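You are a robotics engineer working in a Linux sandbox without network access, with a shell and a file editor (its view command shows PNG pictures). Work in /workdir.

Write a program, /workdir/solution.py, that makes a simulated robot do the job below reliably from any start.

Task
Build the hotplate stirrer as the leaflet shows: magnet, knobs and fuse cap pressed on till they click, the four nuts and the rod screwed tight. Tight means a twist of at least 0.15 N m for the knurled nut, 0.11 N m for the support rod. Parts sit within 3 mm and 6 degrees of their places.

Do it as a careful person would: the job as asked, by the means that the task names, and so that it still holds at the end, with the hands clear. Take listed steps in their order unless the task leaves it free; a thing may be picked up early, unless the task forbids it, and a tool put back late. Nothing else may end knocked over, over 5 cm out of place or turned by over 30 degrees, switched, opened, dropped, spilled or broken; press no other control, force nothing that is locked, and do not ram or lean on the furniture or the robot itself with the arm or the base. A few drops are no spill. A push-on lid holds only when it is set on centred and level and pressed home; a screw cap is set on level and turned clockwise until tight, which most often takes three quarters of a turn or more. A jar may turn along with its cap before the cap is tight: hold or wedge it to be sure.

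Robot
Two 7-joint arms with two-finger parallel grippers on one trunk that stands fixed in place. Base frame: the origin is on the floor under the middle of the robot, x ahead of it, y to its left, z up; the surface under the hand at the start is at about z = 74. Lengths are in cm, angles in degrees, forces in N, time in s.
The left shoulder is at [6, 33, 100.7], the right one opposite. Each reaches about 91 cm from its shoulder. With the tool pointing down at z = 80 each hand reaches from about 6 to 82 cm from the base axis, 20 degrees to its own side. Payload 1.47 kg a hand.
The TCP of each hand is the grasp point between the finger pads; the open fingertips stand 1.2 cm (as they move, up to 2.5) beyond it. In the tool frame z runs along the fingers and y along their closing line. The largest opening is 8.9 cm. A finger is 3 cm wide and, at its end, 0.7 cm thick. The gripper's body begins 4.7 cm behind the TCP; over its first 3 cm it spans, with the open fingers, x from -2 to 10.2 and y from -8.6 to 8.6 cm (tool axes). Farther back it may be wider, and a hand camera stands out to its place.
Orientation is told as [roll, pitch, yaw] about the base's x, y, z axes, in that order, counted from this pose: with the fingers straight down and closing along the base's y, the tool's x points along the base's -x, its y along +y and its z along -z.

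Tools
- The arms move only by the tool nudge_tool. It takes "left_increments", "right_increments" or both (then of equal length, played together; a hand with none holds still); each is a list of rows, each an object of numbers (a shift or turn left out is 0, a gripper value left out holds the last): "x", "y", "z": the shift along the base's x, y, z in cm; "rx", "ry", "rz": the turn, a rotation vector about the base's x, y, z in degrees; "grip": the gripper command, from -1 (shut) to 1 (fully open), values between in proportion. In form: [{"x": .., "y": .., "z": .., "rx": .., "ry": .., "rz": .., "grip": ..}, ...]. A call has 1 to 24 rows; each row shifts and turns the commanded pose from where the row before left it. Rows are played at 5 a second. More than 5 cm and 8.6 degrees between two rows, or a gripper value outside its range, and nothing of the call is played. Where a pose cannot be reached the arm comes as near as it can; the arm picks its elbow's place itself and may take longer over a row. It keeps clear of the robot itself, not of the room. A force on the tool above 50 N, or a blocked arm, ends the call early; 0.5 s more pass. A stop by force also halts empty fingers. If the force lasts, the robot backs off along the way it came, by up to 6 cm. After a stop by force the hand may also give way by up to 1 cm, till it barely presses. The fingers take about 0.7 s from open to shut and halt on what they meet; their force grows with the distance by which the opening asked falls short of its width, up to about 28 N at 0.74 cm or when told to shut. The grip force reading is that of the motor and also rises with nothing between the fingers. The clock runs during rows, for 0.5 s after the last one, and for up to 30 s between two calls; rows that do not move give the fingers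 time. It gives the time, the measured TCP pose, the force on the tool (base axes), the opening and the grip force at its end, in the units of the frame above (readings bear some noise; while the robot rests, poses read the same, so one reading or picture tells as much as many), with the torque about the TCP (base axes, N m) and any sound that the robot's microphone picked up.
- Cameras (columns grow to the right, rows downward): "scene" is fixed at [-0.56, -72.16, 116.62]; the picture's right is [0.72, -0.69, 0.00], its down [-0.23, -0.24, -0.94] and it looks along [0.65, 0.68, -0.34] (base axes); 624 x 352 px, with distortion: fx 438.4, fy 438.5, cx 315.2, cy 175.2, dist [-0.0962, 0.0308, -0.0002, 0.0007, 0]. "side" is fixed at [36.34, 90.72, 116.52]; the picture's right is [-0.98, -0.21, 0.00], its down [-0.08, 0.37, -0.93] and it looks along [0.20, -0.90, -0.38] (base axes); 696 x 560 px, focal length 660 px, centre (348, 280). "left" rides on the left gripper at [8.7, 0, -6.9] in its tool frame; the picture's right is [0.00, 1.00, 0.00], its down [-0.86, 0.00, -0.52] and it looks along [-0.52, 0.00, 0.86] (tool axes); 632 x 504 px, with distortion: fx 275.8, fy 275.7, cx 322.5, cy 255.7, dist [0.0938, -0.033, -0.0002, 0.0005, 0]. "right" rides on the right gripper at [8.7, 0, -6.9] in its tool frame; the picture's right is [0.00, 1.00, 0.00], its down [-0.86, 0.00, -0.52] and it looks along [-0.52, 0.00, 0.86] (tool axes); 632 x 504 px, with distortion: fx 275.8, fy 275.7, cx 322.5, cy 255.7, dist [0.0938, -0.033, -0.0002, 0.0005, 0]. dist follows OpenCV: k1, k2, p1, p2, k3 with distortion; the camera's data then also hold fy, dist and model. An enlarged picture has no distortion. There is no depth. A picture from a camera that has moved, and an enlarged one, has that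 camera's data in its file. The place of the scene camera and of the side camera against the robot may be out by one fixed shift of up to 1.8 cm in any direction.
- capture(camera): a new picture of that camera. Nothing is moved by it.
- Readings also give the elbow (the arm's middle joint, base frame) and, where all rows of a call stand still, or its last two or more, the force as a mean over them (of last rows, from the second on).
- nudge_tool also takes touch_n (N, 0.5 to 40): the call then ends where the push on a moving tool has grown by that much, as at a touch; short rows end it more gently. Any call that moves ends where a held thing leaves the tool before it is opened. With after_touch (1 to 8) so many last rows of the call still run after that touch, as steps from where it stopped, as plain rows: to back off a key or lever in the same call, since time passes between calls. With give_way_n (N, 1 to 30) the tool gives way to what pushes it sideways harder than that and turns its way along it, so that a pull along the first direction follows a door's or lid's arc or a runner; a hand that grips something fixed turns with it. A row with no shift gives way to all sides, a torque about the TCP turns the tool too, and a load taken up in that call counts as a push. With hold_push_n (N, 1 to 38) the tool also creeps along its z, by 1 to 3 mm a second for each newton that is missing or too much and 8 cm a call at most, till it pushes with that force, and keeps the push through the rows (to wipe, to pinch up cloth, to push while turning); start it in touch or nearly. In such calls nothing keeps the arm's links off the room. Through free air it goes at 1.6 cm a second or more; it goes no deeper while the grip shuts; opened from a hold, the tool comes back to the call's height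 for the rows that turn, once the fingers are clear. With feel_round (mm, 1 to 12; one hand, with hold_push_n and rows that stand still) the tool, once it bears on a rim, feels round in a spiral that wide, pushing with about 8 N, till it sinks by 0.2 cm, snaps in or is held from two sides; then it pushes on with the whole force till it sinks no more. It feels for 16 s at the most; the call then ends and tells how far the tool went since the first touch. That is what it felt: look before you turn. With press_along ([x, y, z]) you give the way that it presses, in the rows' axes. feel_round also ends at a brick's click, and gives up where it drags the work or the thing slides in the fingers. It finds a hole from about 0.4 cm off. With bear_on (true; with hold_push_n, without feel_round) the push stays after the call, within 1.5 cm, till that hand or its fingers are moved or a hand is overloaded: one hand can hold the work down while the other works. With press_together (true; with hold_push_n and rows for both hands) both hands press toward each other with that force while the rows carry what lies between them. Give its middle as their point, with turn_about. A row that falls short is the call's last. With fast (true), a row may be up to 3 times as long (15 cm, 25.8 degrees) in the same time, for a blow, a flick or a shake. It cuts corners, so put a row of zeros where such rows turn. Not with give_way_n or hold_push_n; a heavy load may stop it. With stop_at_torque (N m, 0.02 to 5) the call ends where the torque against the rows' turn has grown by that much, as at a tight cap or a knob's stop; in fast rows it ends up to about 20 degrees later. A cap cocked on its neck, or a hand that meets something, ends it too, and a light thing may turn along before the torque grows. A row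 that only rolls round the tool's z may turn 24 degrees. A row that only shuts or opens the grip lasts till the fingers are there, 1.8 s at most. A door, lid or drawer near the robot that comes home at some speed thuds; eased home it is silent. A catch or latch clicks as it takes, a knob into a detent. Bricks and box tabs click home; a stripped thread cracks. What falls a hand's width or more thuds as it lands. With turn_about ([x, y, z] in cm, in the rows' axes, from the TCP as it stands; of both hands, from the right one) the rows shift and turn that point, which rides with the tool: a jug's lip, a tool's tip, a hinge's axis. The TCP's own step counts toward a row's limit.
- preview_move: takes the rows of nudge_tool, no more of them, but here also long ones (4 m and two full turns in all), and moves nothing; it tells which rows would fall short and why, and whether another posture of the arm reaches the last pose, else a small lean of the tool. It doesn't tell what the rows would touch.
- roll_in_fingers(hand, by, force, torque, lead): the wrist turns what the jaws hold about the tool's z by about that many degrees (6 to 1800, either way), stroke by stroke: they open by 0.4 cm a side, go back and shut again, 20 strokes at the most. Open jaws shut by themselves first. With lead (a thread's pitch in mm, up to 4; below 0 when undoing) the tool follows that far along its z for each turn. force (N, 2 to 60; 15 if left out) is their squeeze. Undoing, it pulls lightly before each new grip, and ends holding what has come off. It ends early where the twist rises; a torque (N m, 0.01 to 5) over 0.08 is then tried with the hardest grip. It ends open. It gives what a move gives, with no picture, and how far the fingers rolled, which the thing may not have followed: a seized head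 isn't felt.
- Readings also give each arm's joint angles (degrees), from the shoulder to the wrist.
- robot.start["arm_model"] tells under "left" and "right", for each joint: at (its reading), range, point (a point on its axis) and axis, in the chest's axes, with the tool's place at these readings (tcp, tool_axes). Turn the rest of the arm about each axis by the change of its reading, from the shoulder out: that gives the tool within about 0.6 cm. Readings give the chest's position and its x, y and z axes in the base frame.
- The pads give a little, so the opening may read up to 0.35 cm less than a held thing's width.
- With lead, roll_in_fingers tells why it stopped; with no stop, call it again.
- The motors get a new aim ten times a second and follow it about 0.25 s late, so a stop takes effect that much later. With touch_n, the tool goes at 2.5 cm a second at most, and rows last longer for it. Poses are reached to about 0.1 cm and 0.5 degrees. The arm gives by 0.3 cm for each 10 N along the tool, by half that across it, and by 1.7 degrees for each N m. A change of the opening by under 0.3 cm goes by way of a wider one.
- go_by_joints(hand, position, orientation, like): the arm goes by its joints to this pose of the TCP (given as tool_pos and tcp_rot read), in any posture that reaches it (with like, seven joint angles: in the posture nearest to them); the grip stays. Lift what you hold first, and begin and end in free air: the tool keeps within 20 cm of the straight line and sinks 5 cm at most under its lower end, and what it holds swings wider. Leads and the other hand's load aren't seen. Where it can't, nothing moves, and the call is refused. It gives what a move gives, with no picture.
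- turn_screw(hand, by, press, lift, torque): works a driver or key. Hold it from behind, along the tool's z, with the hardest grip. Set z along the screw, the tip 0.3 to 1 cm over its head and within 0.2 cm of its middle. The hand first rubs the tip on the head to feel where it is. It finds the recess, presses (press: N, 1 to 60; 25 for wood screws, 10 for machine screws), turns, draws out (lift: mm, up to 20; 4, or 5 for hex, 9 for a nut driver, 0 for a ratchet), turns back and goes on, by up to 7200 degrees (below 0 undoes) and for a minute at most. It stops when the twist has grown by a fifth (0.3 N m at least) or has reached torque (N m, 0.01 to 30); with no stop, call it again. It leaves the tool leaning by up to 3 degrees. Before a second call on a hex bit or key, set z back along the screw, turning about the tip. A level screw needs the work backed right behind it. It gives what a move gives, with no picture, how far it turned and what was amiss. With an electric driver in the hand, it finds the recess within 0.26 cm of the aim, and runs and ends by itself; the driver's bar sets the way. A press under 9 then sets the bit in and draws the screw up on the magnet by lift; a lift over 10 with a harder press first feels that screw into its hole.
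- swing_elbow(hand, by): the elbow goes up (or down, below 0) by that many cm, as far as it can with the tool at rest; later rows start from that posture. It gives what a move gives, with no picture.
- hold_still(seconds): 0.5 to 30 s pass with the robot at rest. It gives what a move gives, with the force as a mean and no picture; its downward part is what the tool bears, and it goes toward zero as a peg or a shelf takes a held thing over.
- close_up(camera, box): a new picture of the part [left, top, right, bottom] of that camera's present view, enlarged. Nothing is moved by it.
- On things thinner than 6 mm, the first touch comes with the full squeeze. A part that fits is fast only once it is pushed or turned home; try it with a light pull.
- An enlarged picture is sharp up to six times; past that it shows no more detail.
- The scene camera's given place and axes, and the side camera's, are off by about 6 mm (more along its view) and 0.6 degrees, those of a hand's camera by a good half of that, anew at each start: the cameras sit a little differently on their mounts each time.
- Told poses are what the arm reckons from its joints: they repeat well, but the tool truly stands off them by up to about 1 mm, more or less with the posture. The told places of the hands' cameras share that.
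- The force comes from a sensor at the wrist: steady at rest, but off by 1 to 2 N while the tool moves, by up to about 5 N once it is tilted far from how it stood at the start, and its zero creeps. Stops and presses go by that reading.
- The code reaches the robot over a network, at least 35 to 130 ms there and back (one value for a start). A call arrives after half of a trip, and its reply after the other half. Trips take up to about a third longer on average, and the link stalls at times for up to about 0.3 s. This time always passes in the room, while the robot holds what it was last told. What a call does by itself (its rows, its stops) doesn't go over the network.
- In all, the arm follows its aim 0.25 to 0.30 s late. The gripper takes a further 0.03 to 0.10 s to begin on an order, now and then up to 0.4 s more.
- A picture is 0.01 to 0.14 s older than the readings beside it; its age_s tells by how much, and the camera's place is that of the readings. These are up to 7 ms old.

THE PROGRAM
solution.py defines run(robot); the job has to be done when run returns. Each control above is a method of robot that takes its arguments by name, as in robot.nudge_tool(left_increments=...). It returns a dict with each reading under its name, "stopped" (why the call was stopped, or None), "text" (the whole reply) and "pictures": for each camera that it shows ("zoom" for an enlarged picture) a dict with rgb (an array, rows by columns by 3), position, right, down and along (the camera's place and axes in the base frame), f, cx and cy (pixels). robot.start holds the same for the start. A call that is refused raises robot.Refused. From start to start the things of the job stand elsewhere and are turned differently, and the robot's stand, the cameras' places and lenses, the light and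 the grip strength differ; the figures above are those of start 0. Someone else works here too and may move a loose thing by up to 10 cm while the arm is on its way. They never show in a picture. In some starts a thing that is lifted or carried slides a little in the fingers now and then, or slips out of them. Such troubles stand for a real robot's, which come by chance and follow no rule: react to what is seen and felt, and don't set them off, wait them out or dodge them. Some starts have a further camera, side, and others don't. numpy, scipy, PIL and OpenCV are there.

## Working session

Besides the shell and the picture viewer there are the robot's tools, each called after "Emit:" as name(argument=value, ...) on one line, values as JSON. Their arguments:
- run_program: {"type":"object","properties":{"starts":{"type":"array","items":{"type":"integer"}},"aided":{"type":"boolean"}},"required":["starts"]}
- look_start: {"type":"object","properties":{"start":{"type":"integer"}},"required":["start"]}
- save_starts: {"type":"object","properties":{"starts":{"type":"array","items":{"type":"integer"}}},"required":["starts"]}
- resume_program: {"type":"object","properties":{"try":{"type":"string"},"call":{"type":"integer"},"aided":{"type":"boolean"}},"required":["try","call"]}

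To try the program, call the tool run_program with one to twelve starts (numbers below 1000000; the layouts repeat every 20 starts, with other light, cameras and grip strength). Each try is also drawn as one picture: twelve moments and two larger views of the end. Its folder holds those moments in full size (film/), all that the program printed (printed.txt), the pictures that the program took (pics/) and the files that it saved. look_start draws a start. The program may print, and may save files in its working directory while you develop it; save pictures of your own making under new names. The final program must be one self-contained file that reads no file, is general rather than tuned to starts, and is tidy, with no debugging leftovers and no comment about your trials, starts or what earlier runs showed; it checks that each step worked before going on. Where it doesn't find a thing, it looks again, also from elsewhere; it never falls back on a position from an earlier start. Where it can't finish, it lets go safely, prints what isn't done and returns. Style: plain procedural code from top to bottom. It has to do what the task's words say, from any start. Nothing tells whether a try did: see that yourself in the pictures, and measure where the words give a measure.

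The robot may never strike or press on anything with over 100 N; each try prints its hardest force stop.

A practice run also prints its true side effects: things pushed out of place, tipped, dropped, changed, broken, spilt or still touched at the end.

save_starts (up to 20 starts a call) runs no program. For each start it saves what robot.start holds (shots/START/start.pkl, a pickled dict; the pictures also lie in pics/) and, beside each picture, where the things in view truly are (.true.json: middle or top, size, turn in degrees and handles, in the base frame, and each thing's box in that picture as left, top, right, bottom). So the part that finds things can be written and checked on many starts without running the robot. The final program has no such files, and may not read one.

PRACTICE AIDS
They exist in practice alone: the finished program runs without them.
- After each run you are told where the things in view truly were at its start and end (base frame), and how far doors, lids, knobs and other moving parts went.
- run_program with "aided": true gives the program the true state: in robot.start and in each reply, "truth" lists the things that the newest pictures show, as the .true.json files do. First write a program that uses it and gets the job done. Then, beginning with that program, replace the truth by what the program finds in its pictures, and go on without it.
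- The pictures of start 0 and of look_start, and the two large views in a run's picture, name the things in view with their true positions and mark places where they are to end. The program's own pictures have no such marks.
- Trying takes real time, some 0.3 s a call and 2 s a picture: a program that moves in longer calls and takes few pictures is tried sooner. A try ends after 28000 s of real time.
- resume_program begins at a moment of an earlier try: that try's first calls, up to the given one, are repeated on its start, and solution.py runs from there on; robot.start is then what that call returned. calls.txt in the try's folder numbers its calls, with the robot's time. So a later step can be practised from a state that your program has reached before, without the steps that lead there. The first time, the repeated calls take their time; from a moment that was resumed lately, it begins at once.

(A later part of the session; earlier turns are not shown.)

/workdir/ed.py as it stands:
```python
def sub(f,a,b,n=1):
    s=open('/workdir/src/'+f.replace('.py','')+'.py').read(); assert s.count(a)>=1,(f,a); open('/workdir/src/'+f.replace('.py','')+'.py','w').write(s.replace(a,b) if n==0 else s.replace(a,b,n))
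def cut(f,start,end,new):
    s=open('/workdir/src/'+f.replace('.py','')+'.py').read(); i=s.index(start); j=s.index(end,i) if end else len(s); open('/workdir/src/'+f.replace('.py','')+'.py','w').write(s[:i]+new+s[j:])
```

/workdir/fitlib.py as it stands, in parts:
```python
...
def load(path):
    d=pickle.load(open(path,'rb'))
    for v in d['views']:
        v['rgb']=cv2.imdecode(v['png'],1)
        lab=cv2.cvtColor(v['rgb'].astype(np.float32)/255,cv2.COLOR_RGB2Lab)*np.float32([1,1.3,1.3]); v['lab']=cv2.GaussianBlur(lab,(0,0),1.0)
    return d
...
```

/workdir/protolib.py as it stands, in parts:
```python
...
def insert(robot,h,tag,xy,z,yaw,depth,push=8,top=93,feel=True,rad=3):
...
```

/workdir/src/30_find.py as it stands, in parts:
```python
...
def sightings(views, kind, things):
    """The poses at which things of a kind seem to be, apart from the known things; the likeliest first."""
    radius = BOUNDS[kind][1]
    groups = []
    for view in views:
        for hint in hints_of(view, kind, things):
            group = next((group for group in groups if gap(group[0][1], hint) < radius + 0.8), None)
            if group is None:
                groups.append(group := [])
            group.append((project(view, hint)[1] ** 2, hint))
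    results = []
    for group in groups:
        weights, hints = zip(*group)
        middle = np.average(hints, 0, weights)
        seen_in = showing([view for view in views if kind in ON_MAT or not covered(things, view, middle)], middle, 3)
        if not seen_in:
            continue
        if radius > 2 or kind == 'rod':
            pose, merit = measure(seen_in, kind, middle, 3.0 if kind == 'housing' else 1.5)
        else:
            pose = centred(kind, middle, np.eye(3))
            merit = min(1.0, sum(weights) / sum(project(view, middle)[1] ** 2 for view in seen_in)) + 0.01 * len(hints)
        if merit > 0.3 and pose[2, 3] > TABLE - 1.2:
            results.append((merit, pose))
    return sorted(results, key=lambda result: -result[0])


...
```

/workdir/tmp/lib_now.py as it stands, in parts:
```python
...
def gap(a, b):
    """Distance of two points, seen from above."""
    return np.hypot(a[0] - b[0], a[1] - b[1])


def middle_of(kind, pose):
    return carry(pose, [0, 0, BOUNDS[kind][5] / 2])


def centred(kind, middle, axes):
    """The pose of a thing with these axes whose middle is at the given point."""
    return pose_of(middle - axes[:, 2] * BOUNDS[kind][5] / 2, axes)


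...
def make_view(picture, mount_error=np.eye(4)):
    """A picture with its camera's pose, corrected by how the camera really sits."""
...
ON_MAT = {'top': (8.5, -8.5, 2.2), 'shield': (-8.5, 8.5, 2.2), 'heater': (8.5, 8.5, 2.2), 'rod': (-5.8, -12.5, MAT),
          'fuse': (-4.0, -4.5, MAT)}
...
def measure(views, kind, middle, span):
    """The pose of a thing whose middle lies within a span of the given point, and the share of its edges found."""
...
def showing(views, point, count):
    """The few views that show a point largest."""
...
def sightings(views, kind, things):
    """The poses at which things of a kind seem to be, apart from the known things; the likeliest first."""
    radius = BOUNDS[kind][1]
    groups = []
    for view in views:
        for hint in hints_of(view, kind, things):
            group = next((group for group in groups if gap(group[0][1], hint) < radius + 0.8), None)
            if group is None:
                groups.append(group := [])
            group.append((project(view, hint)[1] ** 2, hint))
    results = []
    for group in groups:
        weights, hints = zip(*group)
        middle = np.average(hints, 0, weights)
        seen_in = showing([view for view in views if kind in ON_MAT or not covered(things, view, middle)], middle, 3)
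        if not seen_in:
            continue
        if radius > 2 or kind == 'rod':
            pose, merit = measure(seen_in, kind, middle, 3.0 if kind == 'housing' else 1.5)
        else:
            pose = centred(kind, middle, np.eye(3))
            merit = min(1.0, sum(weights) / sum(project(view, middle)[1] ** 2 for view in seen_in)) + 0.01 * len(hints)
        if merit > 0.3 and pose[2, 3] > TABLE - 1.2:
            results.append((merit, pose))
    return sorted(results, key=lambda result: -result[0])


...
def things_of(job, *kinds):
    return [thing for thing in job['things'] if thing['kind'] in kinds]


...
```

```bash
cd /workdir && cat src/85_screw.py
```

```text
# ---------------------------------------------------------------- screwing

# For what is screwed: the z in the housing at which its thread begins, the pitch, and the twist that counts as tight.
THREADS = {'nut': (8.95, 0.1, 0.15), 'rod': (6.6, 0.125, 0.11)}
LAST_TURN = 30


def free_windings(job, hand, point, width, things):
    """The two ends of the widest sweep that a hand pointing down at a point has room for, in clockwise order."""
    runs, points = [[]], hand_points(width)
    for wound in range(15, 340, 9):
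        if arm_room(job, hand, pointing_down(job, hand, point, wound), points, things).min() > 0:
            runs[-1].append(wound)
        else:
            runs.append([])
    sweep = max(runs, key=len)
    if len(sweep) < 7:
        raise RuntimeError('there is no room to turn the hand')
    return (sweep[-1], sweep[0])[::SIDE[hand]]


def roll_by(job, hand, angle, sink=0.0, **options):
    """Turns a hand that points down clockwise by an angle, while it sinks. Tells whether it was stopped."""
    count = max(1, int(np.ceil(abs(angle) / 24)))
    return play(job, hand, [dict(rz=-angle / count, z=-sink / count)] * count, **options)


def shut_on(job, hand, kind):
    play(job, hand, [grip_row(0)])
    if abs(width_of(job, hand) - GRIPS[kind][0][4]) > 0.3:
        raise RuntimeError(f'the fingers missed the {kind}')


def loosen(job, hand, kind):
    play(job, hand, [grip_row(GRIPS[kind][0][4] + LOOSE)])


def screw_down(job, seat):
    """Turns the held thing down its thread, stroke by stroke, till it is stiff. The fingers end loose round it."""
    hand, held = job['hand'], job['held']
    kind, foot, tool = held['thing']['kind'], held['thing']['pose'][:3, 3], tool_of(job, hand)
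    pitch, depth, top = THREADS[kind][1], max(0, foot[2] - seat[2, 3]), np.r_[foot[:2], tool[2, 3]]
    start, end = free_windings(job, hand, top - [0, 0, depth - 0.1], held['width'] + LOOSE, all_but(job, held['thing']))
    if kind == 'rod':
        # The rod must not be let go before its thread has caught.
        angles = np.arange(0, max(9, SIDE[hand] * (wound_now(job, hand) - end)), 8)
        poses = [pose_of(foot, turn([0, 0, -angle])) @ shifted(tool, -foot - [0, 0, pitch * angle / 360]) for angle in angles]
        play(job, hand, rows_along(poses), stop_at_torque=0.06)
    elif not min(start, end) - 10 < wound_now(job, hand) < max(start, end) + 10:
        # Something stands between the hand's camera and its sweep, so the hand goes round overhead.
        let_go(job)
        travel(job, hand, pointing_down(job, hand, top + [0, 0, 3], start))
        settle(job, hand, pointing_down(job, hand, top + [0, 0, 3], start))
        if move_to(job, hand, pointing_down(job, hand, top, start), 0.35, touch_n=4):
            raise RuntimeError('the fingers met something at the nut')
    job['held'], turned, stiff = None, 0, 0
    while True:
        loosen(job, hand, kind)
        if SIDE[hand] * (wound_now(job, hand) - end) < LAST_TURN + 20:
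            roll_by(job, hand, SIDE[hand] * (wound_now(job, hand) - start))
        wound = wound_now(job, hand)
        goal = pointing_down(job, hand, top - [0, 0, min(depth, pitch * turned / 360)], wound)
        if off_by(tool_of(job, hand), goal) > 0.25:
            move_to(job, hand, goal)
        if stiff == (2 if pitch * turned / 360 > 0.75 * depth - 0.1 else 4) or turned > 3200:
            return
        shut_on(job, hand, kind)
        sweep = SIDE[hand] * (wound - end)
        stopped = roll_by(job, hand, sweep, pitch * sweep / 360, stop_at_torque=0.06)
        stroke = SIDE[hand] * (wound - wound_now(job, hand))
        stiff = stiff + 1 if stopped and stroke < 10 else int(stopped)
        turned += max(20, stroke)


def tighten_nut(job):
    """Twists the nut with the hardest grip till the wrist feels more than the twist that counts as tight."""
    hand = job['hand']
    tool, beyond = tool_of(job, hand), 0.055
    for _ in range(10):
        shut_on(job, hand, 'nut')
        stopped = play(job, hand, [dict(rz=-2.0)] * 20, stop_at_torque=THREADS['nut'][2] + beyond)
        play(job, hand, [dict(rz=-1.5)] * 5)
        loaded = twist_felt(job)
        loosen(job, hand, 'nut')
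        # A nut that is down on the plate goes on bearing a twist; a jolt can stop the hand at one that is not.
        twist = abs(loaded - twist_felt(job))
        if twist > (0.08 if stopped else THREADS['nut'][2] + 0.025):
            return
        beyond *= 0.7 if twist > 0.08 else 1
        move_to(job, hand, tool)
    raise RuntimeError('the nut does not get tight')


def helping_pose(job, hand, rod):
    """The pose with which a hand best leans in to take the rod by its middle."""
    points, best = hand_points(3.0), (np.inf, None)
    things = all_but(job, rod) + [dict(kind='hand', pose=tool_of(job, OTHER[hand]))]
    for way, lean, height in product(range(0, 360, 10), (50, 60, 70), (8.5, 10, 11.5)):
        place = carry(rod['pose'], [0, 0, height])
        tools = [pose_of(place, turn([0, 0, way - angle]) @ turn([0, -lean, 0]) @ DOWN) for angle in (0, LAST_TURN)]
        tools += [tools[0] @ pose_of([0, 0, -back]) for back in (5, 12)]
        spare, wound = np.array([(spare_reach(job, hand, tool), winding(job, hand, tool)) for tool in tools]).T
        aside = abs(wrapped(way - LAST_TURN / 2 + 30 * SIDE[hand] - heading(place - job['shoulder'][hand])))
        failures = sum(other == hand and off_by(tools[0], pose) < 5 for other, pose in job['failed'])
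        cost = aside / 30 + abs(lean - 60) / 40 + 0.3 * max(0, 6 - spare.min()) + 2 * failures
        if cost < best[0] and spare.min() > 1.5 and np.abs(wound - 180).max() < 160 and np.ptp(wound) < 90:
            room = min(arm_room(job, hand, tool, points, things).min() for tool in tools)
            best = min(best, (cost + 2 * (2 - room) if room > 0.3 else np.inf, tools[0]), key=first)
    if best[1] is None:
        raise RuntimeError('there is no room for a second hand at the rod')
    return best[1]


def twist_felt(job):
    """The twist about the vertical that both wrists feel together."""
    return sum(job['read'][hand + '_torque'][2] for hand in SIDE)


def tighten_rod(job, rod):
    """One hand slips on the smooth rod before it is tight, so the other takes it lower down and both twist it."""
    upper, lower = job['hand'], OTHER[job['hand']]
    roll_by(job, upper, SIDE[upper] * (wound_now(job, upper) - 180) - LAST_TURN / 2)
    move_to(job, upper, pointing_down(job, upper, carry(rod['pose'], [0, 0, 20.6]), wound_now(job, upper)))
    tool = helping_pose(job, lower, rod)
    job['trying'] = (lower, tool)
    try:
        travel(job, lower, tool @ pose_of([0, 0, -12]), 3.0)
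        move_to(job, lower, tool @ pose_of([0, 0, -5]))
        if move_to(job, lower, tool, 0.5, touch_n=5) or off_by(tool_of(job, lower), tool) > 1:
            raise RuntimeError('the second hand did not get to the rod')
        twists = []
        while len(twists) < 2 or (len(twists) < 6 and max(twists) < THREADS['rod'][2] + 0.015):
            for hand in SIDE:
                shut_on(job, hand, 'rod')
            play_both(job, {hand: [dict(rz=-LAST_TURN / 20)] * 20 for hand in SIDE})
            loaded = twist_felt(job)
            play_both(job, {hand: [grip_row(2.5)] for hand in SIDE})
            twists.append(loaded - twist_felt(job))
            play_both(job, {hand: [dict(rz=LAST_TURN / 4)] * 4 for hand in SIDE})
        # The fingers creep once the hands rest, so the twist that is read is about half of that during the stroke.
        if max(*twists, 2 * np.mean(twists)) < THREADS['rod'][2]:
            raise RuntimeError('the rod does not get tight')
    finally:
        loosen(job, lower, 'rod')
        move_to(job, lower, within_reach(job, lower, tool_of(job, lower) @ pose_of([0, 0, -12])))
        park(job, lower)
```

```bash
cd /workdir && python3 - <<'E'
from ed import *
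sub('30_find', """            pose, merit = measure(seen_in, kind, middle, 3.0 if kind == 'housing' else 1.5)
""", """            pose, merit = measure(seen_in, kind, middle, 3.0 if kind == 'housing' else 1.5)
            if merit < 0.35 and kind in ON_MAT:
                # It is not on its stand, so the search is widened.
                pose, merit = measure(seen_in, kind, middle - [0, 0, 1], 11)
                merit *= not any(gap(pose[:3, 3], other['pose'][:3, 3]) < 3 for other in things if other['kind'] in ON_MAT)
""")
E
cat src/*.py > tmp/lib_now.py
cat > tmp/t_wide.py <<'E'
import sys, glob, pickle, time, json
sys.path.insert(0,'tmp')
from lib_now import *
from PIL import Image
np.set_printoptions(precision=2, suppress=True, linewidth=220)
for run in sys.argv[1:]:
    job=pickle.load(open(glob.glob('runs/%s/job_*_board.pkl'%run)[0],'rb'))
    vs=[]
    for f in sorted(glob.glob('runs/%s/pics/*_zoom.json'%run))[:9]:
        j=json.load(open(f))
        if j['f']>300 or j['position'][2]<104: continue
        j['rgb']=np.array(Image.open(f[:-4]+'png').convert('RGB'))
        v=make_view(j); v['hidden_by']=[]; v['open']=np.ones(j['rgb'].shape[:2],np.uint8); vs.append(v)
    for kind in ('shield','heater','top','rod'):
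        th=things_of(job,kind)[0]; m=middle_of(kind,th['pose'])
        t=time.time(); p0,s0=measure(showing(vs,m,3),kind,m,1.5); out='%s narrow %.2f'%(kind,s0)
        for d in ([7,3,0],[-6,-6,0],[0,9,0]):
            g=m+d
            p1,s1=measure(showing(vs,g,3),kind,g,1.5)
            p,s=measure(showing(vs,g,3),kind,g+[0,0,.8],11)
            out+=' | nar %.2f wide %.2f err %.1f'%(s1,s,np.linalg.norm(middle_of(kind,p)-m))
        print(run,out,'%.0fs'%(time.time()-t),flush=True)
E
timeout 400 python3 tmp/t_wide.py 029_start1002 029_start1009
```

```text
029_start1002 shield narrow 0.65 | nar 0.39 wide 0.35 err 108.0 | nar 0.37 wide 0.72 err 0.8 | nar 0.17 wide 0.65 err 0.1 4s
029_start1002 heater narrow 0.65 | nar 0.16 wide 0.65 err 0.1 | nar 0.19 wide 0.65 err 0.1 | nar 0.21 wide 0.65 err 0.1 7s
029_start1002 top narrow 0.95 | nar 0.11 wide 0.95 err 0.1 | nar 0.24 wide 0.95 err 0.1 | nar 0.32 wide 0.95 err 0.1 5s
029_start1002 rod narrow 0.72 | nar 0.07 wide 0.20 err 6.1 | nar 0.29 wide 0.80 err 0.7 | nar 0.16 wide 0.20 err 15.8 9s
029_start1009 shield narrow 0.67 | nar 0.19 wide 0.24 err 95.8 | nar 0.33 wide 0.73 err 0.7 | nar 0.18 wide 0.67 err 0.9 4s
029_start1009 heater narrow 0.70 | nar 0.15 wide 0.70 err 0.6 | nar 0.31 wide 0.67 err 0.6 | nar 0.26 wide 0.67 err 0.6 6s
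029_start1009 top narrow 0.94 | nar 0.19 wide 0.94 err 0.7 | nar 0.24 wide 0.66 err 0.7 | nar 0.33 wide 0.94 err 0.7 6s
029_start1009 rod narrow 0.74 | nar 0.12 wide 0.17 err 11.2 | nar 0.37 wide 0.78 err 0.9 | nar 0.17 wide 0.16 err 12.3 9s
```

```bash
cd /workdir && python3 - <<'E'
from ed import *
cut('30_find', "            if merit < 0.35 and kind in ON_MAT:", "        else:\n            pose = centred(kind, middle, np.eye(3))", """            if merit < 0.45 and kind in ON_MAT:
                # It does not seem to be on its stand, so the search is widened.
                moved, support = measure(seen_in, kind, middle - [0, 0, 1], 11)
                taken = any(gap(moved[:3, 3], thing['pose'][:3, 3]) < 3 for thing in things if thing['kind'] in ON_MAT)
                if support > 0.55 and not taken:
                    pose, merit = moved, support
""")
E
grep -n "def sightings" -A 36 src/30_find.py | tail -22; cp -r src tmp/src_031; CAP=2700 ./mk.sh 'S'
```

```text
259-        if not seen_in:
260-            continue
261-        if radius > 2 or kind == 'rod':
262-            pose, merit = measure(seen_in, kind, middle, 3.0 if kind == 'housing' else 1.5)
263-            if merit < 0.45 and kind in ON_MAT:
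264-                # It does not seem to be on its stand, so the search is widened.
265-                moved, support = measure(seen_in, kind, middle - [0, 0, 1], 11)
266-                taken = any(gap(moved[:3, 3], thing['pose'][:3, 3]) < 3 for thing in things if thing['kind'] in ON_MAT)
267-                if support > 0.55 and not taken:
268-                    pose, merit = moved, support
269-        else:
270-            pose = centred(kind, middle, np.eye(3))
271-            merit = min(1.0, sum(weights) / sum(project(view, middle)[1] ** 2 for view in seen_in)) + 0.01 * len(hints)
272-        if merit > 0.3 and pose[2, 3] > TABLE - 1.2:
273-            results.append((merit, pose))
274-    return sorted(results, key=lambda result: -result[0])
275-
276-
277-def find_furniture(views, chart):
278-    """The mats, the trays and the leaflet, as far as the views show them."""
279-    x, y = CHART[..., 0], CHART[..., 1]
280-    papered = cv2.blur(chart['paper'], (71, 19)) > 0.6
2094 solution.py
```

Emit:
run_program(starts=[1020,1021,1023,1025,1026,1028,1031,1033,1034,1035,1036,1038])

```text
start 1020: the program ran to its end; ended at 1743 s after 926 calls; force stops 0; side effects: none; picture: runs/031_start1020/film.png
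truly, at the start (base frame, cm): hotplate housing middle [55.9, 2.0, 78.7], turned -90.0 degrees; stirrer motor middle [70.4, -19.1, 76.6], turned -58.0 degrees; circuit board middle [58.5, -34.5, 77.3], turned -92.0 degrees; control panel middle [68.8, -33.1, 76.1], turned -86.0 degrees; fuse middle [50.0, 26.1, 76.2], turned -93.0 degrees; heat shield middle [46.2, 39.3, 76.7], turned -93.0 degrees; ceramic spacer middle [38.1, 8.0, 75.0], turned 150.0 degrees; ceramic spacer middle [51.7, -41.8, 75.6], turned 55.0 degrees; ceramic spacer middle [44.2, -24.5, 75.6], turned 11.0 degrees; ceramic spacer middle [43.4, -19.2, 75.6], turned 102.0 degrees; heater plate middle [63.2, 38.4, 76.9], turned -93.0 degrees; white top plate middle [62.2, 21.4, 77.4], turned -93.0 degrees; ring magnet middle [59.1, -19.9, 75.1], turned 150.0 degrees; red knob middle [36.9, -6.4, 74.9], turned 82.0 degrees; blue knob middle [40.2, -29.3, 75.5], turned 4.0 degrees; fuse cap middle [49.8, 29.8, 75.6], turned 34.0 degrees
truly, at the end (base frame, cm): hotplate housing middle [47.9, 1.2, 78.7], turned -89.0 degrees; stirrer motor middle [50.1, 1.3, 77.4], turned -12.0 degrees; circuit board middle [38.9, 1.1, 79.5], turned -89.0 degrees; control panel middle [39.0, 1.1, 80.5], turned -89.0 degrees; fuse middle [59.4, -3.7, 81.4], turned -126.0 degrees; heat shield middle [50.1, 1.2, 80.3], turned -180.0 degrees; ceramic spacer middle [55.1, 6.3, 81.0], turned 162.0 degrees; ceramic spacer middle [45.2, -3.8, 81.0], turned 99.0 degrees; ceramic spacer middle [45.1, 6.2, 81.0], turned 35.0 degrees; ceramic spacer middle [55.1, -3.7, 81.0], turned 118.0 degrees; heater plate middle [50.2, 1.2, 82.7], turned -180.0 degrees; white top plate middle [50.1, 1.1, 82.6], turned -90.0 degrees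; ring magnet middle [50.1, 1.3, 79.1], turned 178.0 degrees; red knob middle [38.2, 5.7, 81.1], turned -12.0 degrees; blue knob middle [38.4, -3.5, 81.1], turned -32.0 degrees; fuse cap middle [59.3, -3.6, 82.5], turned 0.0 degrees
setback: the nut has left the fingers
robot time 1742, real 3917, cpu 131, calls 926, MB 236

start 1021: the program ran to its end; ended at 1537 s after 839 calls; force stops 0; side effects: none; picture: runs/031_start1021/film.png
truly, at the start (base frame, cm): hotplate housing middle [62.9, 8.1, 78.7], turned -94.0 degrees; stirrer motor middle [74.4, -7.1, 76.6], turned 146.0 degrees; circuit board middle [44.8, -13.5, 76.5], turned -1.0 degrees; control panel middle [70.4, -29.5, 76.1], turned -90.0 degrees; fuse middle [56.4, 31.0, 76.2], turned -89.0 degrees; heat shield middle [51.7, 44.0, 76.7], turned -89.0 degrees; ceramic spacer middle [53.9, -30.0, 75.6], turned -46.0 degrees; ceramic spacer middle [77.0, -18.6, 74.7], turned 91.0 degrees; ceramic spacer middle [55.3, -9.6, 75.6], turned 73.0 degrees; ceramic spacer middle [71.3, -14.8, 75.6], turned 130.0 degrees; heater plate middle [68.7, 44.2, 76.9], turned -89.0 degrees; white top plate middle [68.9, 27.2, 77.4], turned -89.0 degrees; ring magnet middle [88.3, -30.8, 74.5], turned 95.0 degrees; red knob middle [45.4, -22.1, 75.5], turned 91.0 degrees; blue knob middle [44.6, 4.8, 74.9], turned -22.0 degrees; fuse cap middle [41.9, 31.4, 75.0], turned 69.0 degrees
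truly, at the end (base frame, cm): hotplate housing middle [51.0, 6.9, 78.7], turned -93.0 degrees; stirrer motor middle [53.2, 6.8, 77.4], turned 167.0 degrees; circuit board middle [41.9, 7.5, 79.5], turned -93.0 degrees; control panel middle [42.1, 7.5, 80.5], turned -93.0 degrees; fuse middle [62.0, 1.3, 81.4], turned -121.0 degrees; heat shield middle [53.2, 6.8, 80.3], turned -93.0 degrees; ceramic spacer middle [58.3, 11.5, 81.0], turned -17.0 degrees; ceramic spacer middle [47.8, 2.1, 81.0], turned 48.0 degrees; ceramic spacer middle [57.9, 1.6, 81.0], turned 66.0 degrees; ceramic spacer middle [48.5, 12.2, 81.0], turned 165.0 degrees; heater plate middle [53.2, 6.8, 82.7], turned -94.0 degrees; white top plate middle [53.0, 6.9, 82.6], turned -94.0 degrees; ring magnet middle [53.2, 6.8, 79.1], turned 123.0 degrees; red knob middle [41.6, 12.1, 81.1], turned 79.0 degrees; blue knob middle [41.1, 2.9, 81.1], turned -3.0 degrees; fuse cap middle [62.0, 1.3, 82.5], turned 34.0 degrees
robot time 1537, real 3621, cpu 109, calls 839, MB 210

start 1023: the program ran to its end; ended at 1620 s after 883 calls; force stops 0; side effects: none; picture: runs/031_start1023/film.png
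truly, at the start (base frame, cm): hotplate housing middle [51.4, 13.5, 78.7], turned -89.0 degrees; stirrer motor middle [73.1, -15.9, 76.1], turned -104.0 degrees; circuit board middle [47.8, -17.2, 77.3], turned -17.0 degrees; control panel middle [65.5, -26.4, 75.8], turned -175.0 degrees; fuse middle [47.0, 37.4, 76.2], turned -88.0 degrees; heat shield middle [42.2, 50.3, 76.7], turned -88.0 degrees; ceramic spacer middle [49.5, -1.0, 75.6], turned -64.0 degrees; ceramic spacer middle [64.9, -6.8, 75.6], turned -69.0 degrees; ceramic spacer middle [32.3, -28.9, 74.7], turned -88.0 degrees; ceramic spacer middle [31.2, -3.2, 75.0], turned -16.0 degrees; heater plate middle [59.1, 50.7, 76.9], turned -88.0 degrees; white top plate middle [59.6, 33.7, 77.4], turned -88.0 degrees; ring magnet middle [40.3, -9.6, 75.1], turned -9.0 degrees; red knob middle [43.6, -3.0, 75.5], turned 66.0 degrees; blue knob middle [59.4, -1.6, 75.5], turned 59.0 degrees; fuse cap middle [36.7, 28.4, 75.6], turned 105.0 degrees
truly, at the end (base frame, cm): hotplate housing middle [41.2, 13.6, 78.7], turned -89.0 degrees; stirrer motor middle [43.5, 13.7, 77.4], turned -38.0 degrees; circuit board middle [32.2, 13.5, 79.5], turned -89.0 degrees; control panel middle [32.4, 13.5, 80.5], turned -89.0 degrees; fuse middle [52.7, 8.8, 81.4], turned -119.0 degrees; heat shield middle [43.4, 13.5, 80.3], turned -179.0 degrees; ceramic spacer middle [38.4, 18.6, 81.0], turned -46.0 degrees; ceramic spacer middle [38.5, 8.6, 81.0], turned -35.0 degrees; ceramic spacer middle [48.5, 8.8, 81.0], turned -53.0 degrees; ceramic spacer middle [48.3, 18.6, 81.0], turned 15.0 degrees; heater plate middle [43.4, 13.7, 82.7], turned -89.0 degrees; white top plate middle [43.4, 13.6, 82.6], turned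 -89.0 degrees; ring magnet middle [43.5, 13.7, 79.1], turned 9.0 degrees; red knob middle [31.6, 18.1, 81.1], turned 157.0 degrees; blue knob middle [31.7, 8.9, 81.1], turned 117.0 degrees; fuse cap middle [52.7, 8.8, 82.5], turned 82.0 degrees
setback: the spacer cannot be taken where it is
setback: the heater has left the fingers
robot time 1620, real 3719, cpu 106, calls 883, MB 211

start 1025: the program ran to its end; ended at 1544 s after 848 calls; force stops 0; side effects: none; picture: runs/031_start1025/film.png
truly, at the start (base frame, cm): hotplate housing middle [57.4, 2.3, 78.7], turned -84.0 degrees; stirrer motor middle [55.9, -14.2, 76.6], turned 68.0 degrees; circuit board middle [53.0, -43.4, 76.4], turned -13.0 degrees; control panel middle [71.9, -32.5, 75.5], turned 79.0 degrees; fuse middle [52.6, 26.4, 76.2], turned -89.0 degrees; heat shield middle [47.8, 39.3, 76.7], turned -89.0 degrees; ceramic spacer middle [35.9, -8.1, 75.0], turned 152.0 degrees; ceramic spacer middle [40.3, -13.8, 75.6], turned -68.0 degrees; ceramic spacer middle [70.8, -16.3, 75.6], turned 60.0 degrees; ceramic spacer middle [57.5, -27.3, 75.6], turned 176.0 degrees; heater plate middle [64.8, 39.7, 76.9], turned -89.0 degrees; white top plate middle [65.2, 22.7, 77.4], turned -89.0 degrees; ring magnet middle [64.7, -21.1, 75.1], turned -13.0 degrees; red knob middle [36.1, -26.7, 74.9], turned 145.0 degrees; blue knob middle [44.2, -30.5, 75.5], turned -114.0 degrees; fuse cap middle [39.1, 24.4, 75.3], turned 76.0 degrees
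truly, at the end (base frame, cm): hotplate housing middle [49.3, 2.4, 78.7], turned -85.0 degrees; stirrer motor middle [51.6, 2.6, 77.4], turned 61.0 degrees; circuit board middle [40.3, 1.5, 79.5], turned -84.0 degrees; control panel middle [40.4, 1.6, 80.5], turned -85.0 degrees; fuse middle [61.1, -1.5, 81.4], turned -117.0 degrees; heat shield middle [51.4, 2.6, 80.3], turned -175.0 degrees; ceramic spacer middle [56.0, 8.0, 81.0], turned 148.0 degrees; ceramic spacer middle [56.9, -1.9, 81.0], turned -69.0 degrees; ceramic spacer middle [46.9, -2.8, 81.0], turned 85.0 degrees; ceramic spacer middle [46.0, 7.1, 81.0], turned -143.0 degrees; heater plate middle [51.6, 2.6, 82.7], turned -85.0 degrees; white top plate middle [51.4, 2.7, 82.6], turned -84.0 degrees; ring magnet middle [51.6, 2.6, 79.1], turned 10.0 degrees; red knob middle [39.3, 6.0, 81.1], turned -109.0 degrees; blue knob middle [40.2, -3.1, 81.1], turned -128.0 degrees; fuse cap middle [61.1, -1.5, 82.5], turned 36.0 degrees
robot time 1544, real 3724, cpu 103, calls 848, MB 210

start 1026: the program ran to its end; ended at 1638 s after 887 calls; force stops 0; side effects: none; picture: runs/031_start1026/film.png
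truly, at the start (base frame, cm): hotplate housing middle [61.1, 7.3, 78.7], turned -92.0 degrees; stirrer motor middle [66.8, -14.4, 76.6], turned -35.0 degrees; circuit board middle [65.9, -31.2, 77.3], turned -114.0 degrees; control panel middle [80.9, -27.6, 75.1], turned 119.0 degrees; fuse middle [57.7, 31.9, 76.2], turned -88.0 degrees; heat shield middle [52.8, 44.8, 76.7], turned -88.0 degrees; ceramic spacer middle [77.9, 7.0, 75.0], turned -30.0 degrees; ceramic spacer middle [49.0, -8.2, 75.6], turned 34.0 degrees; ceramic spacer middle [53.6, -32.5, 75.6], turned 145.0 degrees; ceramic spacer middle [51.2, -23.6, 75.6], turned -178.0 degrees; heater plate middle [69.8, 45.3, 76.9], turned -88.0 degrees; white top plate middle [70.3, 28.3, 77.4], turned -88.0 degrees; ring magnet middle [57.4, -17.7, 75.1], turned -88.0 degrees; red knob middle [40.6, -9.1, 74.9], turned 111.0 degrees; blue knob middle [65.7, -5.8, 75.5], turned -165.0 degrees; fuse cap middle [42.1, 37.9, 75.0], turned 163.0 degrees
truly, at the end (base frame, cm): hotplate housing middle [50.9, 6.6, 78.7], turned -91.0 degrees; stirrer motor middle [53.1, 6.5, 77.4], turned 16.0 degrees; circuit board middle [41.9, 6.7, 79.5], turned -91.0 degrees; control panel middle [42.0, 6.7, 80.5], turned -92.0 degrees; fuse middle [62.2, 1.3, 81.4], turned -117.0 degrees; heat shield middle [53.1, 6.5, 80.3], turned -91.0 degrees; ceramic spacer middle [48.0, 1.6, 81.0], turned -125.0 degrees; ceramic spacer middle [58.1, 11.4, 81.0], turned 50.0 degrees; ceramic spacer middle [48.2, 11.7, 81.0], turned -165.0 degrees; ceramic spacer middle [58.0, 1.3, 81.0], turned -158.0 degrees; heater plate middle [53.1, 6.4, 82.7], turned -92.0 degrees; white top plate middle [53.2, 6.6, 82.6], turned -92.0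 degrees; ring magnet middle [53.1, 6.5, 79.1], turned -64.0 degrees; red knob middle [41.4, 11.3, 81.1], turned 36.0 degrees; blue knob middle [41.2, 2.1, 81.1], turned 119.0 degrees; fuse cap middle [62.2, 1.3, 82.5], turned 127.0 degrees
setback: the panel is not in its seat
robot time 1638, real 3670, cpu 115, calls 887, MB 234

start 1028: the program ran to its end; ended at 2037 s after 1123 calls; force stops 0; side effects: none; picture: runs/031_start1028/film.png
truly, at the start (base frame, cm): hotplate housing middle [57.8, 2.6, 78.7], turned -84.0 degrees; stirrer motor middle [67.2, -16.7, 76.6], turned -76.0 degrees; circuit board middle [66.8, -41.3, 76.9], turned -72.0 degrees; control panel middle [85.6, -32.3, 75.0], turned -102.0 degrees; fuse middle [61.0, 25.5, 76.2], turned -90.0 degrees; heat shield middle [56.5, 38.5, 76.7], turned -90.0 degrees; ceramic spacer middle [74.6, 7.5, 75.0], turned 82.0 degrees; ceramic spacer middle [77.5, -25.9, 75.6], turned 136.0 degrees; ceramic spacer middle [56.9, -23.9, 75.6], turned -70.0 degrees; ceramic spacer middle [45.6, -18.4, 75.0], turned 158.0 degrees; heater plate middle [73.5, 38.5, 76.9], turned -90.0 degrees; white top plate middle [73.5, 21.5, 77.4], turned -90.0 degrees; ring magnet middle [75.7, -16.9, 75.1], turned 119.0 degrees; red knob middle [82.6, -16.7, 75.2], turned 78.0 degrees; blue knob middle [49.2, -32.9, 75.5], turned 147.0 degrees; fuse cap middle [46.9, 27.5, 75.0], turned -81.0 degrees
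truly, at the end (base frame, cm): hotplate housing middle [56.0, 3.0, 78.7], turned -86.0 degrees; stirrer motor middle [58.2, 3.3, 77.4], turned -47.0 degrees; circuit board middle [47.0, 2.4, 79.5], turned -86.0 degrees; control panel middle [47.2, 2.4, 80.5], turned -86.0 degrees; fuse middle [67.7, -1.0, 81.4], turned -104.0 degrees; heat shield middle [58.2, 3.1, 80.3], turned -86.0 degrees; ceramic spacer middle [52.8, 7.8, 81.0], turned 54.0 degrees; ceramic spacer middle [53.5, -2.1, 81.0], turned 62.0 degrees; ceramic spacer middle [63.6, -1.4, 81.0], turned -29.0 degrees; ceramic spacer middle [62.7, 8.6, 81.0], turned 61.0 degrees; heater plate middle [58.1, 3.2, 82.7], turned -86.0 degrees; white top plate middle [73.5, 21.5, 77.4], turned -90.0 degrees; ring magnet middle [58.2, 3.3, 79.1], turned 128.0 degrees; red knob middle [46.0, 6.9, 81.1], turned 112.0 degrees; blue knob middle [46.8, -2.2, 81.1], turned 166.0 degrees; fuse cap middle [67.7, -1.1, 82.5], turned 19.0 degrees
setback: the board has left the fingers
setback: the nut has left the fingers
setback: the fingers met something at the nut
setback: the fingers met something at the nut
setback: the nut has left the fingers
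setback: the fingers missed the nut
setback: the hands have no room at the top plate
setback: the hands have no room at the top plate
setback: the hands have no room at the top plate
setback: the hands have no room at the top plate
setback: the hands have no room at the top plate
setback: the hands have no room at the top plate
setback: the hands have no room at the top plate
setback: the hands have no room at the top plate
setback: the hands have no room at the top plate
setback: the hands have no room at the top plate
setback: the hands have no room at the top plate
setback: the hands have no room at the top plate
setback: the hands have no room at the top plate
setback: the hands have no room at the top plate
setback: the hands have no room at the top plate
setback: the hands have no room at the top plate
Stopped: the top could not be built in. Not done: top, rod
robot time 2037, real 4042, cpu 215, calls 1123, MB 240

start 1031: the program ran to its end; ended at 1714 s after 940 calls; force stops 0; side effects: none; picture: runs/031_start1031/film.png
truly, at the start (base frame, cm): hotplate housing middle [53.2, 8.0, 78.7], turned -87.0 degrees; stirrer motor middle [38.2, -10.3, 76.6], turned 10.0 degrees; circuit board middle [47.4, -37.5, 76.5], turned -170.0 degrees; control panel middle [63.3, -25.8, 76.1], turned -77.0 degrees; fuse middle [46.0, 30.5, 76.2], turned -90.0 degrees; heat shield middle [41.5, 43.5, 76.7], turned -90.0 degrees; ceramic spacer middle [37.8, -33.9, 75.6], turned -21.0 degrees; ceramic spacer middle [34.1, -15.4, 75.6], turned 38.0 degrees; ceramic spacer middle [59.3, -14.6, 75.6], turned 49.0 degrees; ceramic spacer middle [31.6, -24.8, 74.7], turned 93.0 degrees; heater plate middle [58.5, 43.5, 76.9], turned -90.0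 degrees; white top plate middle [58.5, 26.5, 77.4], turned -90.0 degrees; ring magnet middle [75.5, -30.2, 74.5], turned -127.0 degrees; red knob middle [30.8, -9.8, 74.9], turned 86.0 degrees; blue knob middle [36.1, -0.4, 74.9], turned -45.0 degrees; fuse cap middle [72.9, 41.7, 75.0], turned -99.0 degrees
truly, at the end (base frame, cm): hotplate housing middle [44.1, 6.1, 78.7], turned -87.0 degrees; stirrer motor middle [46.3, 6.2, 77.4], turned 2.0 degrees; circuit board middle [35.1, 5.6, 79.5], turned -87.0 degrees; control panel middle [35.2, 5.6, 80.5], turned -87.0 degrees; fuse middle [55.7, 1.8, 81.4], turned -125.0 degrees; heat shield middle [46.3, 6.3, 80.3], turned -176.0 degrees; ceramic spacer middle [41.0, 11.0, 81.0], turned 29.0 degrees; ceramic spacer middle [51.5, 1.6, 81.0], turned 33.0 degrees; ceramic spacer middle [41.6, 1.0, 81.0], turned 70.0 degrees; ceramic spacer middle [50.9, 11.6, 81.0], turned 85.0 degrees; heater plate middle [46.3, 6.2, 82.7], turned -176.0 degrees; white top plate middle [58.5, 26.5, 77.4], turned -90.0 degrees; ring magnet middle [46.3, 6.2, 79.1], turned -81.0 degrees; red knob middle [34.2, 10.1, 81.1], turned 160.0 degrees; blue knob middle [34.8, 0.9, 81.1], turned -97.0 degrees; fuse cap middle [55.7, 1.8, 82.5], turned -136.0 degrees
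setback: the board has left the fingers
setback: the fingers missed the cap
setback: the hands have no room at the top plate
setback: the hands have no room at the top plate
setback: the hands have no room at the top plate
setback: the hands have no room at the top plate
setback: the hands have no room at the top plate
setback: the hands have no room at the top plate
setback: the hands have no room at the top plate
setback: the hands have no room at the top plate
setback: the hands have no room at the top plate
setback: the hands have no room at the top plate
setback: the hands have no room at the top plate
setback: the hands have no room at the top plate
setback: the hands have no room at the top plate
setback: the hands have no room at the top plate
setback: the hands have no room at the top plate
setback: the hands have no room at the top plate
Stopped: the top could not be built in. Not done: top, rod
robot time 1714, real 3703, cpu 198, calls 940, MB 233

start 1033: the program ran to its end; ended at 1740 s after 964 calls; force stops 0; side effects: none; picture: runs/031_start1033/film.png
truly, at the start (base frame, cm): hotplate housing middle [62.2, -2.3, 78.7], turned 94.0 degrees; stirrer motor middle [81.3, 2.8, 76.1], turned 174.0 degrees; circuit board middle [67.0, -38.5, 77.3], turned -90.0 degrees; control panel middle [76.6, -38.5, 76.1], turned -90.0 degrees; fuse middle [60.8, 21.0, 76.2], turned -86.0 degrees; heat shield middle [55.3, 33.7, 76.7], turned -86.0 degrees; ceramic spacer middle [54.3, -40.6, 75.6], turned 140.0 degrees; ceramic spacer middle [92.3, -35.4, 75.0], turned 93.0 degrees; ceramic spacer middle [60.6, -13.7, 75.0], turned -130.0 degrees; ceramic spacer middle [80.5, -21.9, 75.6], turned 44.0 degrees; heater plate middle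 [72.3, 34.9, 76.9], turned -86.0 degrees; white top plate middle [73.6, 18.0, 77.4], turned -86.0 degrees; ring magnet middle [60.4, -22.0, 75.1], turned 121.0 degrees; red knob middle [73.5, -19.0, 75.5], turned 38.0 degrees; blue knob middle [50.6, -35.6, 75.5], turned 169.0 degrees; fuse cap middle [63.9, 13.7, 75.6], turned -123.0 degrees
truly, at the end (base frame, cm): hotplate housing middle [55.2, -3.3, 78.7], turned 94.0 degrees; stirrer motor middle [53.1, -3.4, 77.4], turned 132.0 degrees; circuit board middle [64.3, -2.6, 79.5], turned 94.0 degrees; control panel middle [64.1, -2.7, 80.5], turned 94.0 degrees; fuse middle [43.5, 1.0, 81.4], turned -115.0 degrees; heat shield middle [53.0, -3.3, 80.3], turned -176.0 degrees; ceramic spacer middle [48.4, -8.6, 81.0], turned 167.0 degrees; ceramic spacer middle [57.7, 2.0, 81.0], turned 135.0 degrees; ceramic spacer middle [47.6, 1.3, 81.0], turned -140.0 degrees; ceramic spacer middle [58.4, -8.1, 81.0], turned 1.0 degrees; heater plate middle [53.0, -3.3, 82.7], turned -87.0 degrees; white top plate middle [53.1, -3.4, 82.6], turned -86.0 degrees; ring magnet middle [53.1, -3.4, 79.1], turned 143.0 degrees; red knob middle [65.2, -7.2, 81.1], turned 105.0 degrees; blue knob middle [64.6, 2.0, 81.1], turned 157.0 degrees; fuse cap middle [43.5, 1.0, 82.5], turned -103.0 degrees
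setback: the motor has left the fingers
robot time 1740, real 4059, cpu 130, calls 964, MB 233

start 1034: the program ran to its end; ended at 1614 s after 898 calls; force stops 0; side effects: none; picture: runs/031_start1034/film.png
truly, at the start (base frame, cm): hotplate housing middle [53.6, -2.7, 78.7], turned -90.0 degrees; stirrer motor middle [56.3, -14.9, 76.6], turned -172.0 degrees; circuit board middle [57.0, -38.5, 77.3], turned -90.0 degrees; control panel middle [66.0, -42.2, 76.1], turned 98.0 degrees; fuse middle [51.0, 20.5, 76.2], turned -90.0 degrees; heat shield middle [46.5, 33.5, 76.7], turned -90.0 degrees; ceramic spacer middle [66.2, -25.0, 75.6], turned 178.0 degrees; ceramic spacer middle [73.1, 1.4, 75.0], turned 35.0 degrees; ceramic spacer middle [50.1, -14.9, 75.6], turned -70.0 degrees; ceramic spacer middle [43.7, -46.8, 75.6], turned 1.0 degrees; heater plate middle [63.5, 33.5, 76.9], turned -90.0 degrees; white top plate middle [63.5, 16.5, 77.4], turned -90.0 degrees; ring magnet middle [40.4, -38.9, 75.1], turned 54.0 degrees; red knob middle [47.5, -26.2, 75.5], turned -156.0 degrees; blue knob middle [65.4, -14.0, 75.4], turned -97.0 degrees; fuse cap middle [36.4, 10.9, 75.0], turned -42.0 degrees
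truly, at the end (base frame, cm): hotplate housing middle [49.3, -3.6, 78.7], turned -89.0 degrees; stirrer motor middle [51.4, -3.5, 77.4], turned -169.0 degrees; circuit board middle [40.3, -3.7, 79.5], turned -89.0 degrees; control panel middle [40.4, -3.7, 80.5], turned -89.0 degrees; fuse middle [60.6, -8.4, 81.4], turned -117.0 degrees; heat shield middle [51.4, -3.5, 80.3], turned -89.0 degrees; ceramic spacer middle [46.3, 1.4, 81.0], turned -150.0 degrees; ceramic spacer middle [46.5, -8.7, 81.0], turned -51.0 degrees; ceramic spacer middle [56.5, -8.5, 81.0], turned -68.0 degrees; ceramic spacer middle [56.4, 1.5, 81.0], turned 60.0 degrees; heater plate middle [51.4, -3.7, 82.7], turned -89.0 degrees; white top plate middle [51.3, -3.6, 82.6], turned -89.0 degrees; ring magnet middle [51.4, -3.5, 79.1], turned 105.0 degrees; red knob middle [39.6, 0.9, 81.1], turned -126.0 degrees; blue knob middle [39.7, -8.3, 81.1], turned -144.0 degrees; fuse cap middle [60.7, -8.5, 82.5], turned -68.0 degrees
setback: the nut cannot be taken where it is
robot time 1614, real 3840, cpu 122, calls 898, MB 233

start 1035: the program ran to its end; ended at 1704 s after 989 calls; force stops 0; side effects: none; picture: runs/031_start1035/film.png
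truly, at the start (base frame, cm): hotplate housing middle [61.9, 2.8, 78.7], turned -92.0 degrees; stirrer motor middle [63.2, -12.4, 76.6], turned -59.0 degrees; circuit board middle [42.1, -22.0, 76.3], turned 92.0 degrees; control panel middle [80.1, -38.4, 75.4], turned -9.0 degrees; fuse middle [55.8, 25.7, 76.2], turned -89.0 degrees; heat shield middle [51.1, 38.7, 76.7], turned -89.0 degrees; ceramic spacer middle [44.5, 2.0, 75.0], turned -90.0 degrees; ceramic spacer middle [74.3, -21.7, 75.6], turned 131.0 degrees; ceramic spacer middle [42.0, -10.1, 74.7], turned -82.0 degrees; ceramic spacer middle [51.4, -39.8, 75.6], turned -171.0 degrees; heater plate middle [68.1, 38.9, 76.9], turned -89.0 degrees; white top plate middle [68.3, 21.9, 77.4], turned -89.0 degrees; ring magnet middle [42.5, -4.2, 74.5], turned 147.0 degrees; red knob middle [55.2, -8.8, 75.3], turned -13.0 degrees; blue knob middle [42.3, -38.2, 75.2], turned 130.0 degrees; fuse cap middle [40.4, 6.5, 75.0], turned -12.0 degrees
truly, at the end (base frame, cm): hotplate housing middle [50.9, 1.8, 78.7], turned -90.0 degrees; stirrer motor middle [53.1, 1.9, 77.4], turned -56.0 degrees; circuit board middle [41.9, 1.8, 79.5], turned -90.0 degrees; control panel middle [42.0, 1.8, 80.5], turned -90.0 degrees; fuse middle [62.3, -3.2, 81.4], turned -115.0 degrees; heat shield middle [53.2, 1.8, 80.3], turned -90.0 degrees; ceramic spacer middle [58.1, 6.9, 81.0], turned -86.0 degrees; ceramic spacer middle [48.0, 6.9, 81.0], turned 156.0 degrees; ceramic spacer middle [48.2, -3.2, 81.0], turned 48.0 degrees; ceramic spacer middle [58.1, -3.1, 81.0], turned -132.0 degrees; heater plate middle [53.0, 1.9, 82.7], turned -90.0 degrees; white top plate middle [53.0, 1.8, 82.6], turned -90.0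 degrees; ring magnet middle [53.1, 1.9, 79.1], turned 126.0 degrees; red knob middle [41.3, 6.4, 81.1], turned 66.0 degrees; blue knob middle [41.3, -2.8, 81.1], turned 131.0 degrees; fuse cap middle [62.3, -3.2, 82.5], turned 28.0 degrees
setback: the spacer cannot be taken where it is
setback: the spacer cannot be taken where it is
setback: the spacer cannot be taken where it is
setback: the spacer cannot be taken where it is
setback: the spacer cannot be taken where it is
setback: the spacer cannot be taken where it is
robot time 1704, real 3793, cpu 134, calls 989, MB 236

start 1036: the program ran to its end; ended at 735 s after 409 calls; force stops 0; side effects: none; picture: runs/031_start1036/film.png
truly, at the start (base frame, cm): hotplate housing middle [60.5, 3.7, 78.7], turned -88.0 degrees; stirrer motor middle [77.4, -12.6, 76.5], turned 31.0 degrees; circuit board middle [55.6, -42.8, 76.5], turned 152.0 degrees; control panel middle [71.6, -33.5, 76.1], turned -90.0 degrees; fuse middle [56.0, 25.5, 76.2], turned -90.0 degrees; heat shield middle [51.5, 38.5, 76.7], turned -90.0 degrees; ceramic spacer middle [41.9, -34.5, 75.0], turned 38.0 degrees; ceramic spacer middle [42.1, -14.1, 75.0], turned 62.0 degrees; ceramic spacer middle [43.9, -29.3, 75.6], turned -56.0 degrees; ceramic spacer middle [79.6, -27.1, 75.0], turned 57.0 degrees; heater plate middle [68.5, 38.5, 76.9], turned -90.0 degrees; white top plate middle [68.5, 21.5, 77.4], turned -90.0 degrees; ring magnet middle [51.0, -20.3, 75.1], turned -170.0 degrees; red knob middle [66.8, -15.2, 75.5], turned -45.0 degrees; blue knob middle [90.6, -24.5, 74.9], turned -31.0 degrees; fuse cap middle [40.8, 25.0, 75.0], turned 93.0 degrees
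truly, at the end (base frame, cm): hotplate housing middle [60.4, 3.6, 78.7], turned -87.0 degrees; stirrer motor middle [62.6, 3.7, 77.5], turned 40.0 degrees; circuit board middle [51.4, 3.2, 79.5], turned -87.0 degrees; control panel middle [71.6, -33.5, 76.1], turned -90.0 degrees; fuse middle [72.0, -0.9, 81.4], turned -118.0 degrees; heat shield middle [51.5, 38.5, 76.7], turned -90.0 degrees; ceramic spacer middle [41.9, -34.5, 75.0], turned 38.0 degrees; ceramic spacer middle [42.1, -14.1, 75.0], turned 62.0 degrees; ceramic spacer middle [43.9, -29.3, 75.6], turned -56.0 degrees; ceramic spacer middle [79.6, -27.1, 75.0], turned 57.0 degrees; heater plate middle [68.5, 38.5, 76.9], turned -90.0 degrees; white top plate middle [68.5, 21.5, 77.4], turned -90.0 degrees; ring magnet middle [51.0, -20.3, 75.1], turned -170.0 degrees; red knob middle [66.8, -15.2, 75.5], turned -45.0 degrees; blue knob middle [90.6, -24.5, 74.9], turned -31.0 degrees; fuse cap middle [47.6, 25.1, 75.6], turned 99.0 degrees
setback: the fingers met something at the housing
setback: the fingers met something at the housing
Stopped: the cap could not be built in. Not done: cap, panel, magnet, red knob, blue knob, shield, spacer, spacer, spacer, spacer, heater, nut, nut, nut, nut, top, rod
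robot time 735, real 1270, cpu 98, calls 409, MB 211

start 1038: the program ran to its end; ended at 1434 s after 775 calls; force stops 0; side effects: none; picture: runs/031_start1038/film.png
truly, at the start (base frame, cm): hotplate housing middle [61.0, 2.1, 78.7], turned -85.0 degrees; stirrer motor middle [66.4, -16.0, 76.6], turned 107.0 degrees; circuit board middle [47.0, -41.1, 76.5], turned -7.0 degrees; control panel middle [65.3, -35.1, 75.9], turned -94.0 degrees; fuse middle [54.1, 25.1, 76.2], turned -91.0 degrees; heat shield middle [49.8, 38.1, 76.7], turned -91.0 degrees; ceramic spacer middle [42.6, -8.7, 75.0], turned -157.0 degrees; ceramic spacer middle [56.3, -36.1, 75.6], turned 153.0 degrees; ceramic spacer middle [73.8, -41.1, 75.6], turned -36.0 degrees; ceramic spacer middle [41.7, -15.0, 75.0], turned -78.0 degrees; heater plate middle [66.8, 37.9, 76.9], turned -91.0 degrees; white top plate middle [66.5, 20.9, 77.4], turned -91.0 degrees; ring magnet middle [74.9, -25.8, 75.1], turned -155.0 degrees; red knob middle [41.0, -33.4, 74.9], turned -58.0 degrees; blue knob middle [46.8, -31.0, 75.5], turned -58.0 degrees; fuse cap middle [43.3, 27.0, 75.6], turned 101.0 degrees
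truly, at the end (base frame, cm): hotplate housing middle [51.3, 0.9, 78.7], turned -85.0 degrees; stirrer motor middle [53.5, 1.1, 77.4], turned 111.0 degrees; circuit board middle [42.3, 0.1, 79.5], turned -85.0 degrees; control panel middle [42.4, 0.1, 80.5], turned -85.0 degrees; fuse middle [63.0, -3.1, 81.4], turned -115.0 degrees; heat shield middle [53.4, 1.1, 80.3], turned -174.0 degrees; ceramic spacer middle [58.0, 6.6, 81.0], turned -175.0 degrees; ceramic spacer middle [47.9, 5.6, 81.0], turned -156.0 degrees; ceramic spacer middle [48.9, -4.4, 81.0], turned 4.0 degrees; ceramic spacer middle [58.9, -3.4, 81.0], turned -79.0 degrees; heater plate middle [53.4, 1.1, 82.7], turned -85.0 degrees; white top plate middle [53.5, 1.2, 82.6], turned -85.0 degrees; ring magnet middle [53.5, 1.1, 79.1], turned -115.0 degrees; red knob middle [41.3, 4.6, 81.1], turned 20.0 degrees; blue knob middle [42.1, -4.6, 81.1], turned -56.0 degrees; fuse cap middle [63.0, -3.0, 82.5], turned 79.0 degrees
setback: the shield has left the fingers
Stopped: no rod was found. Not done: rod
robot time 1434, real 3242, cpu 114, calls 775, MB 252
```

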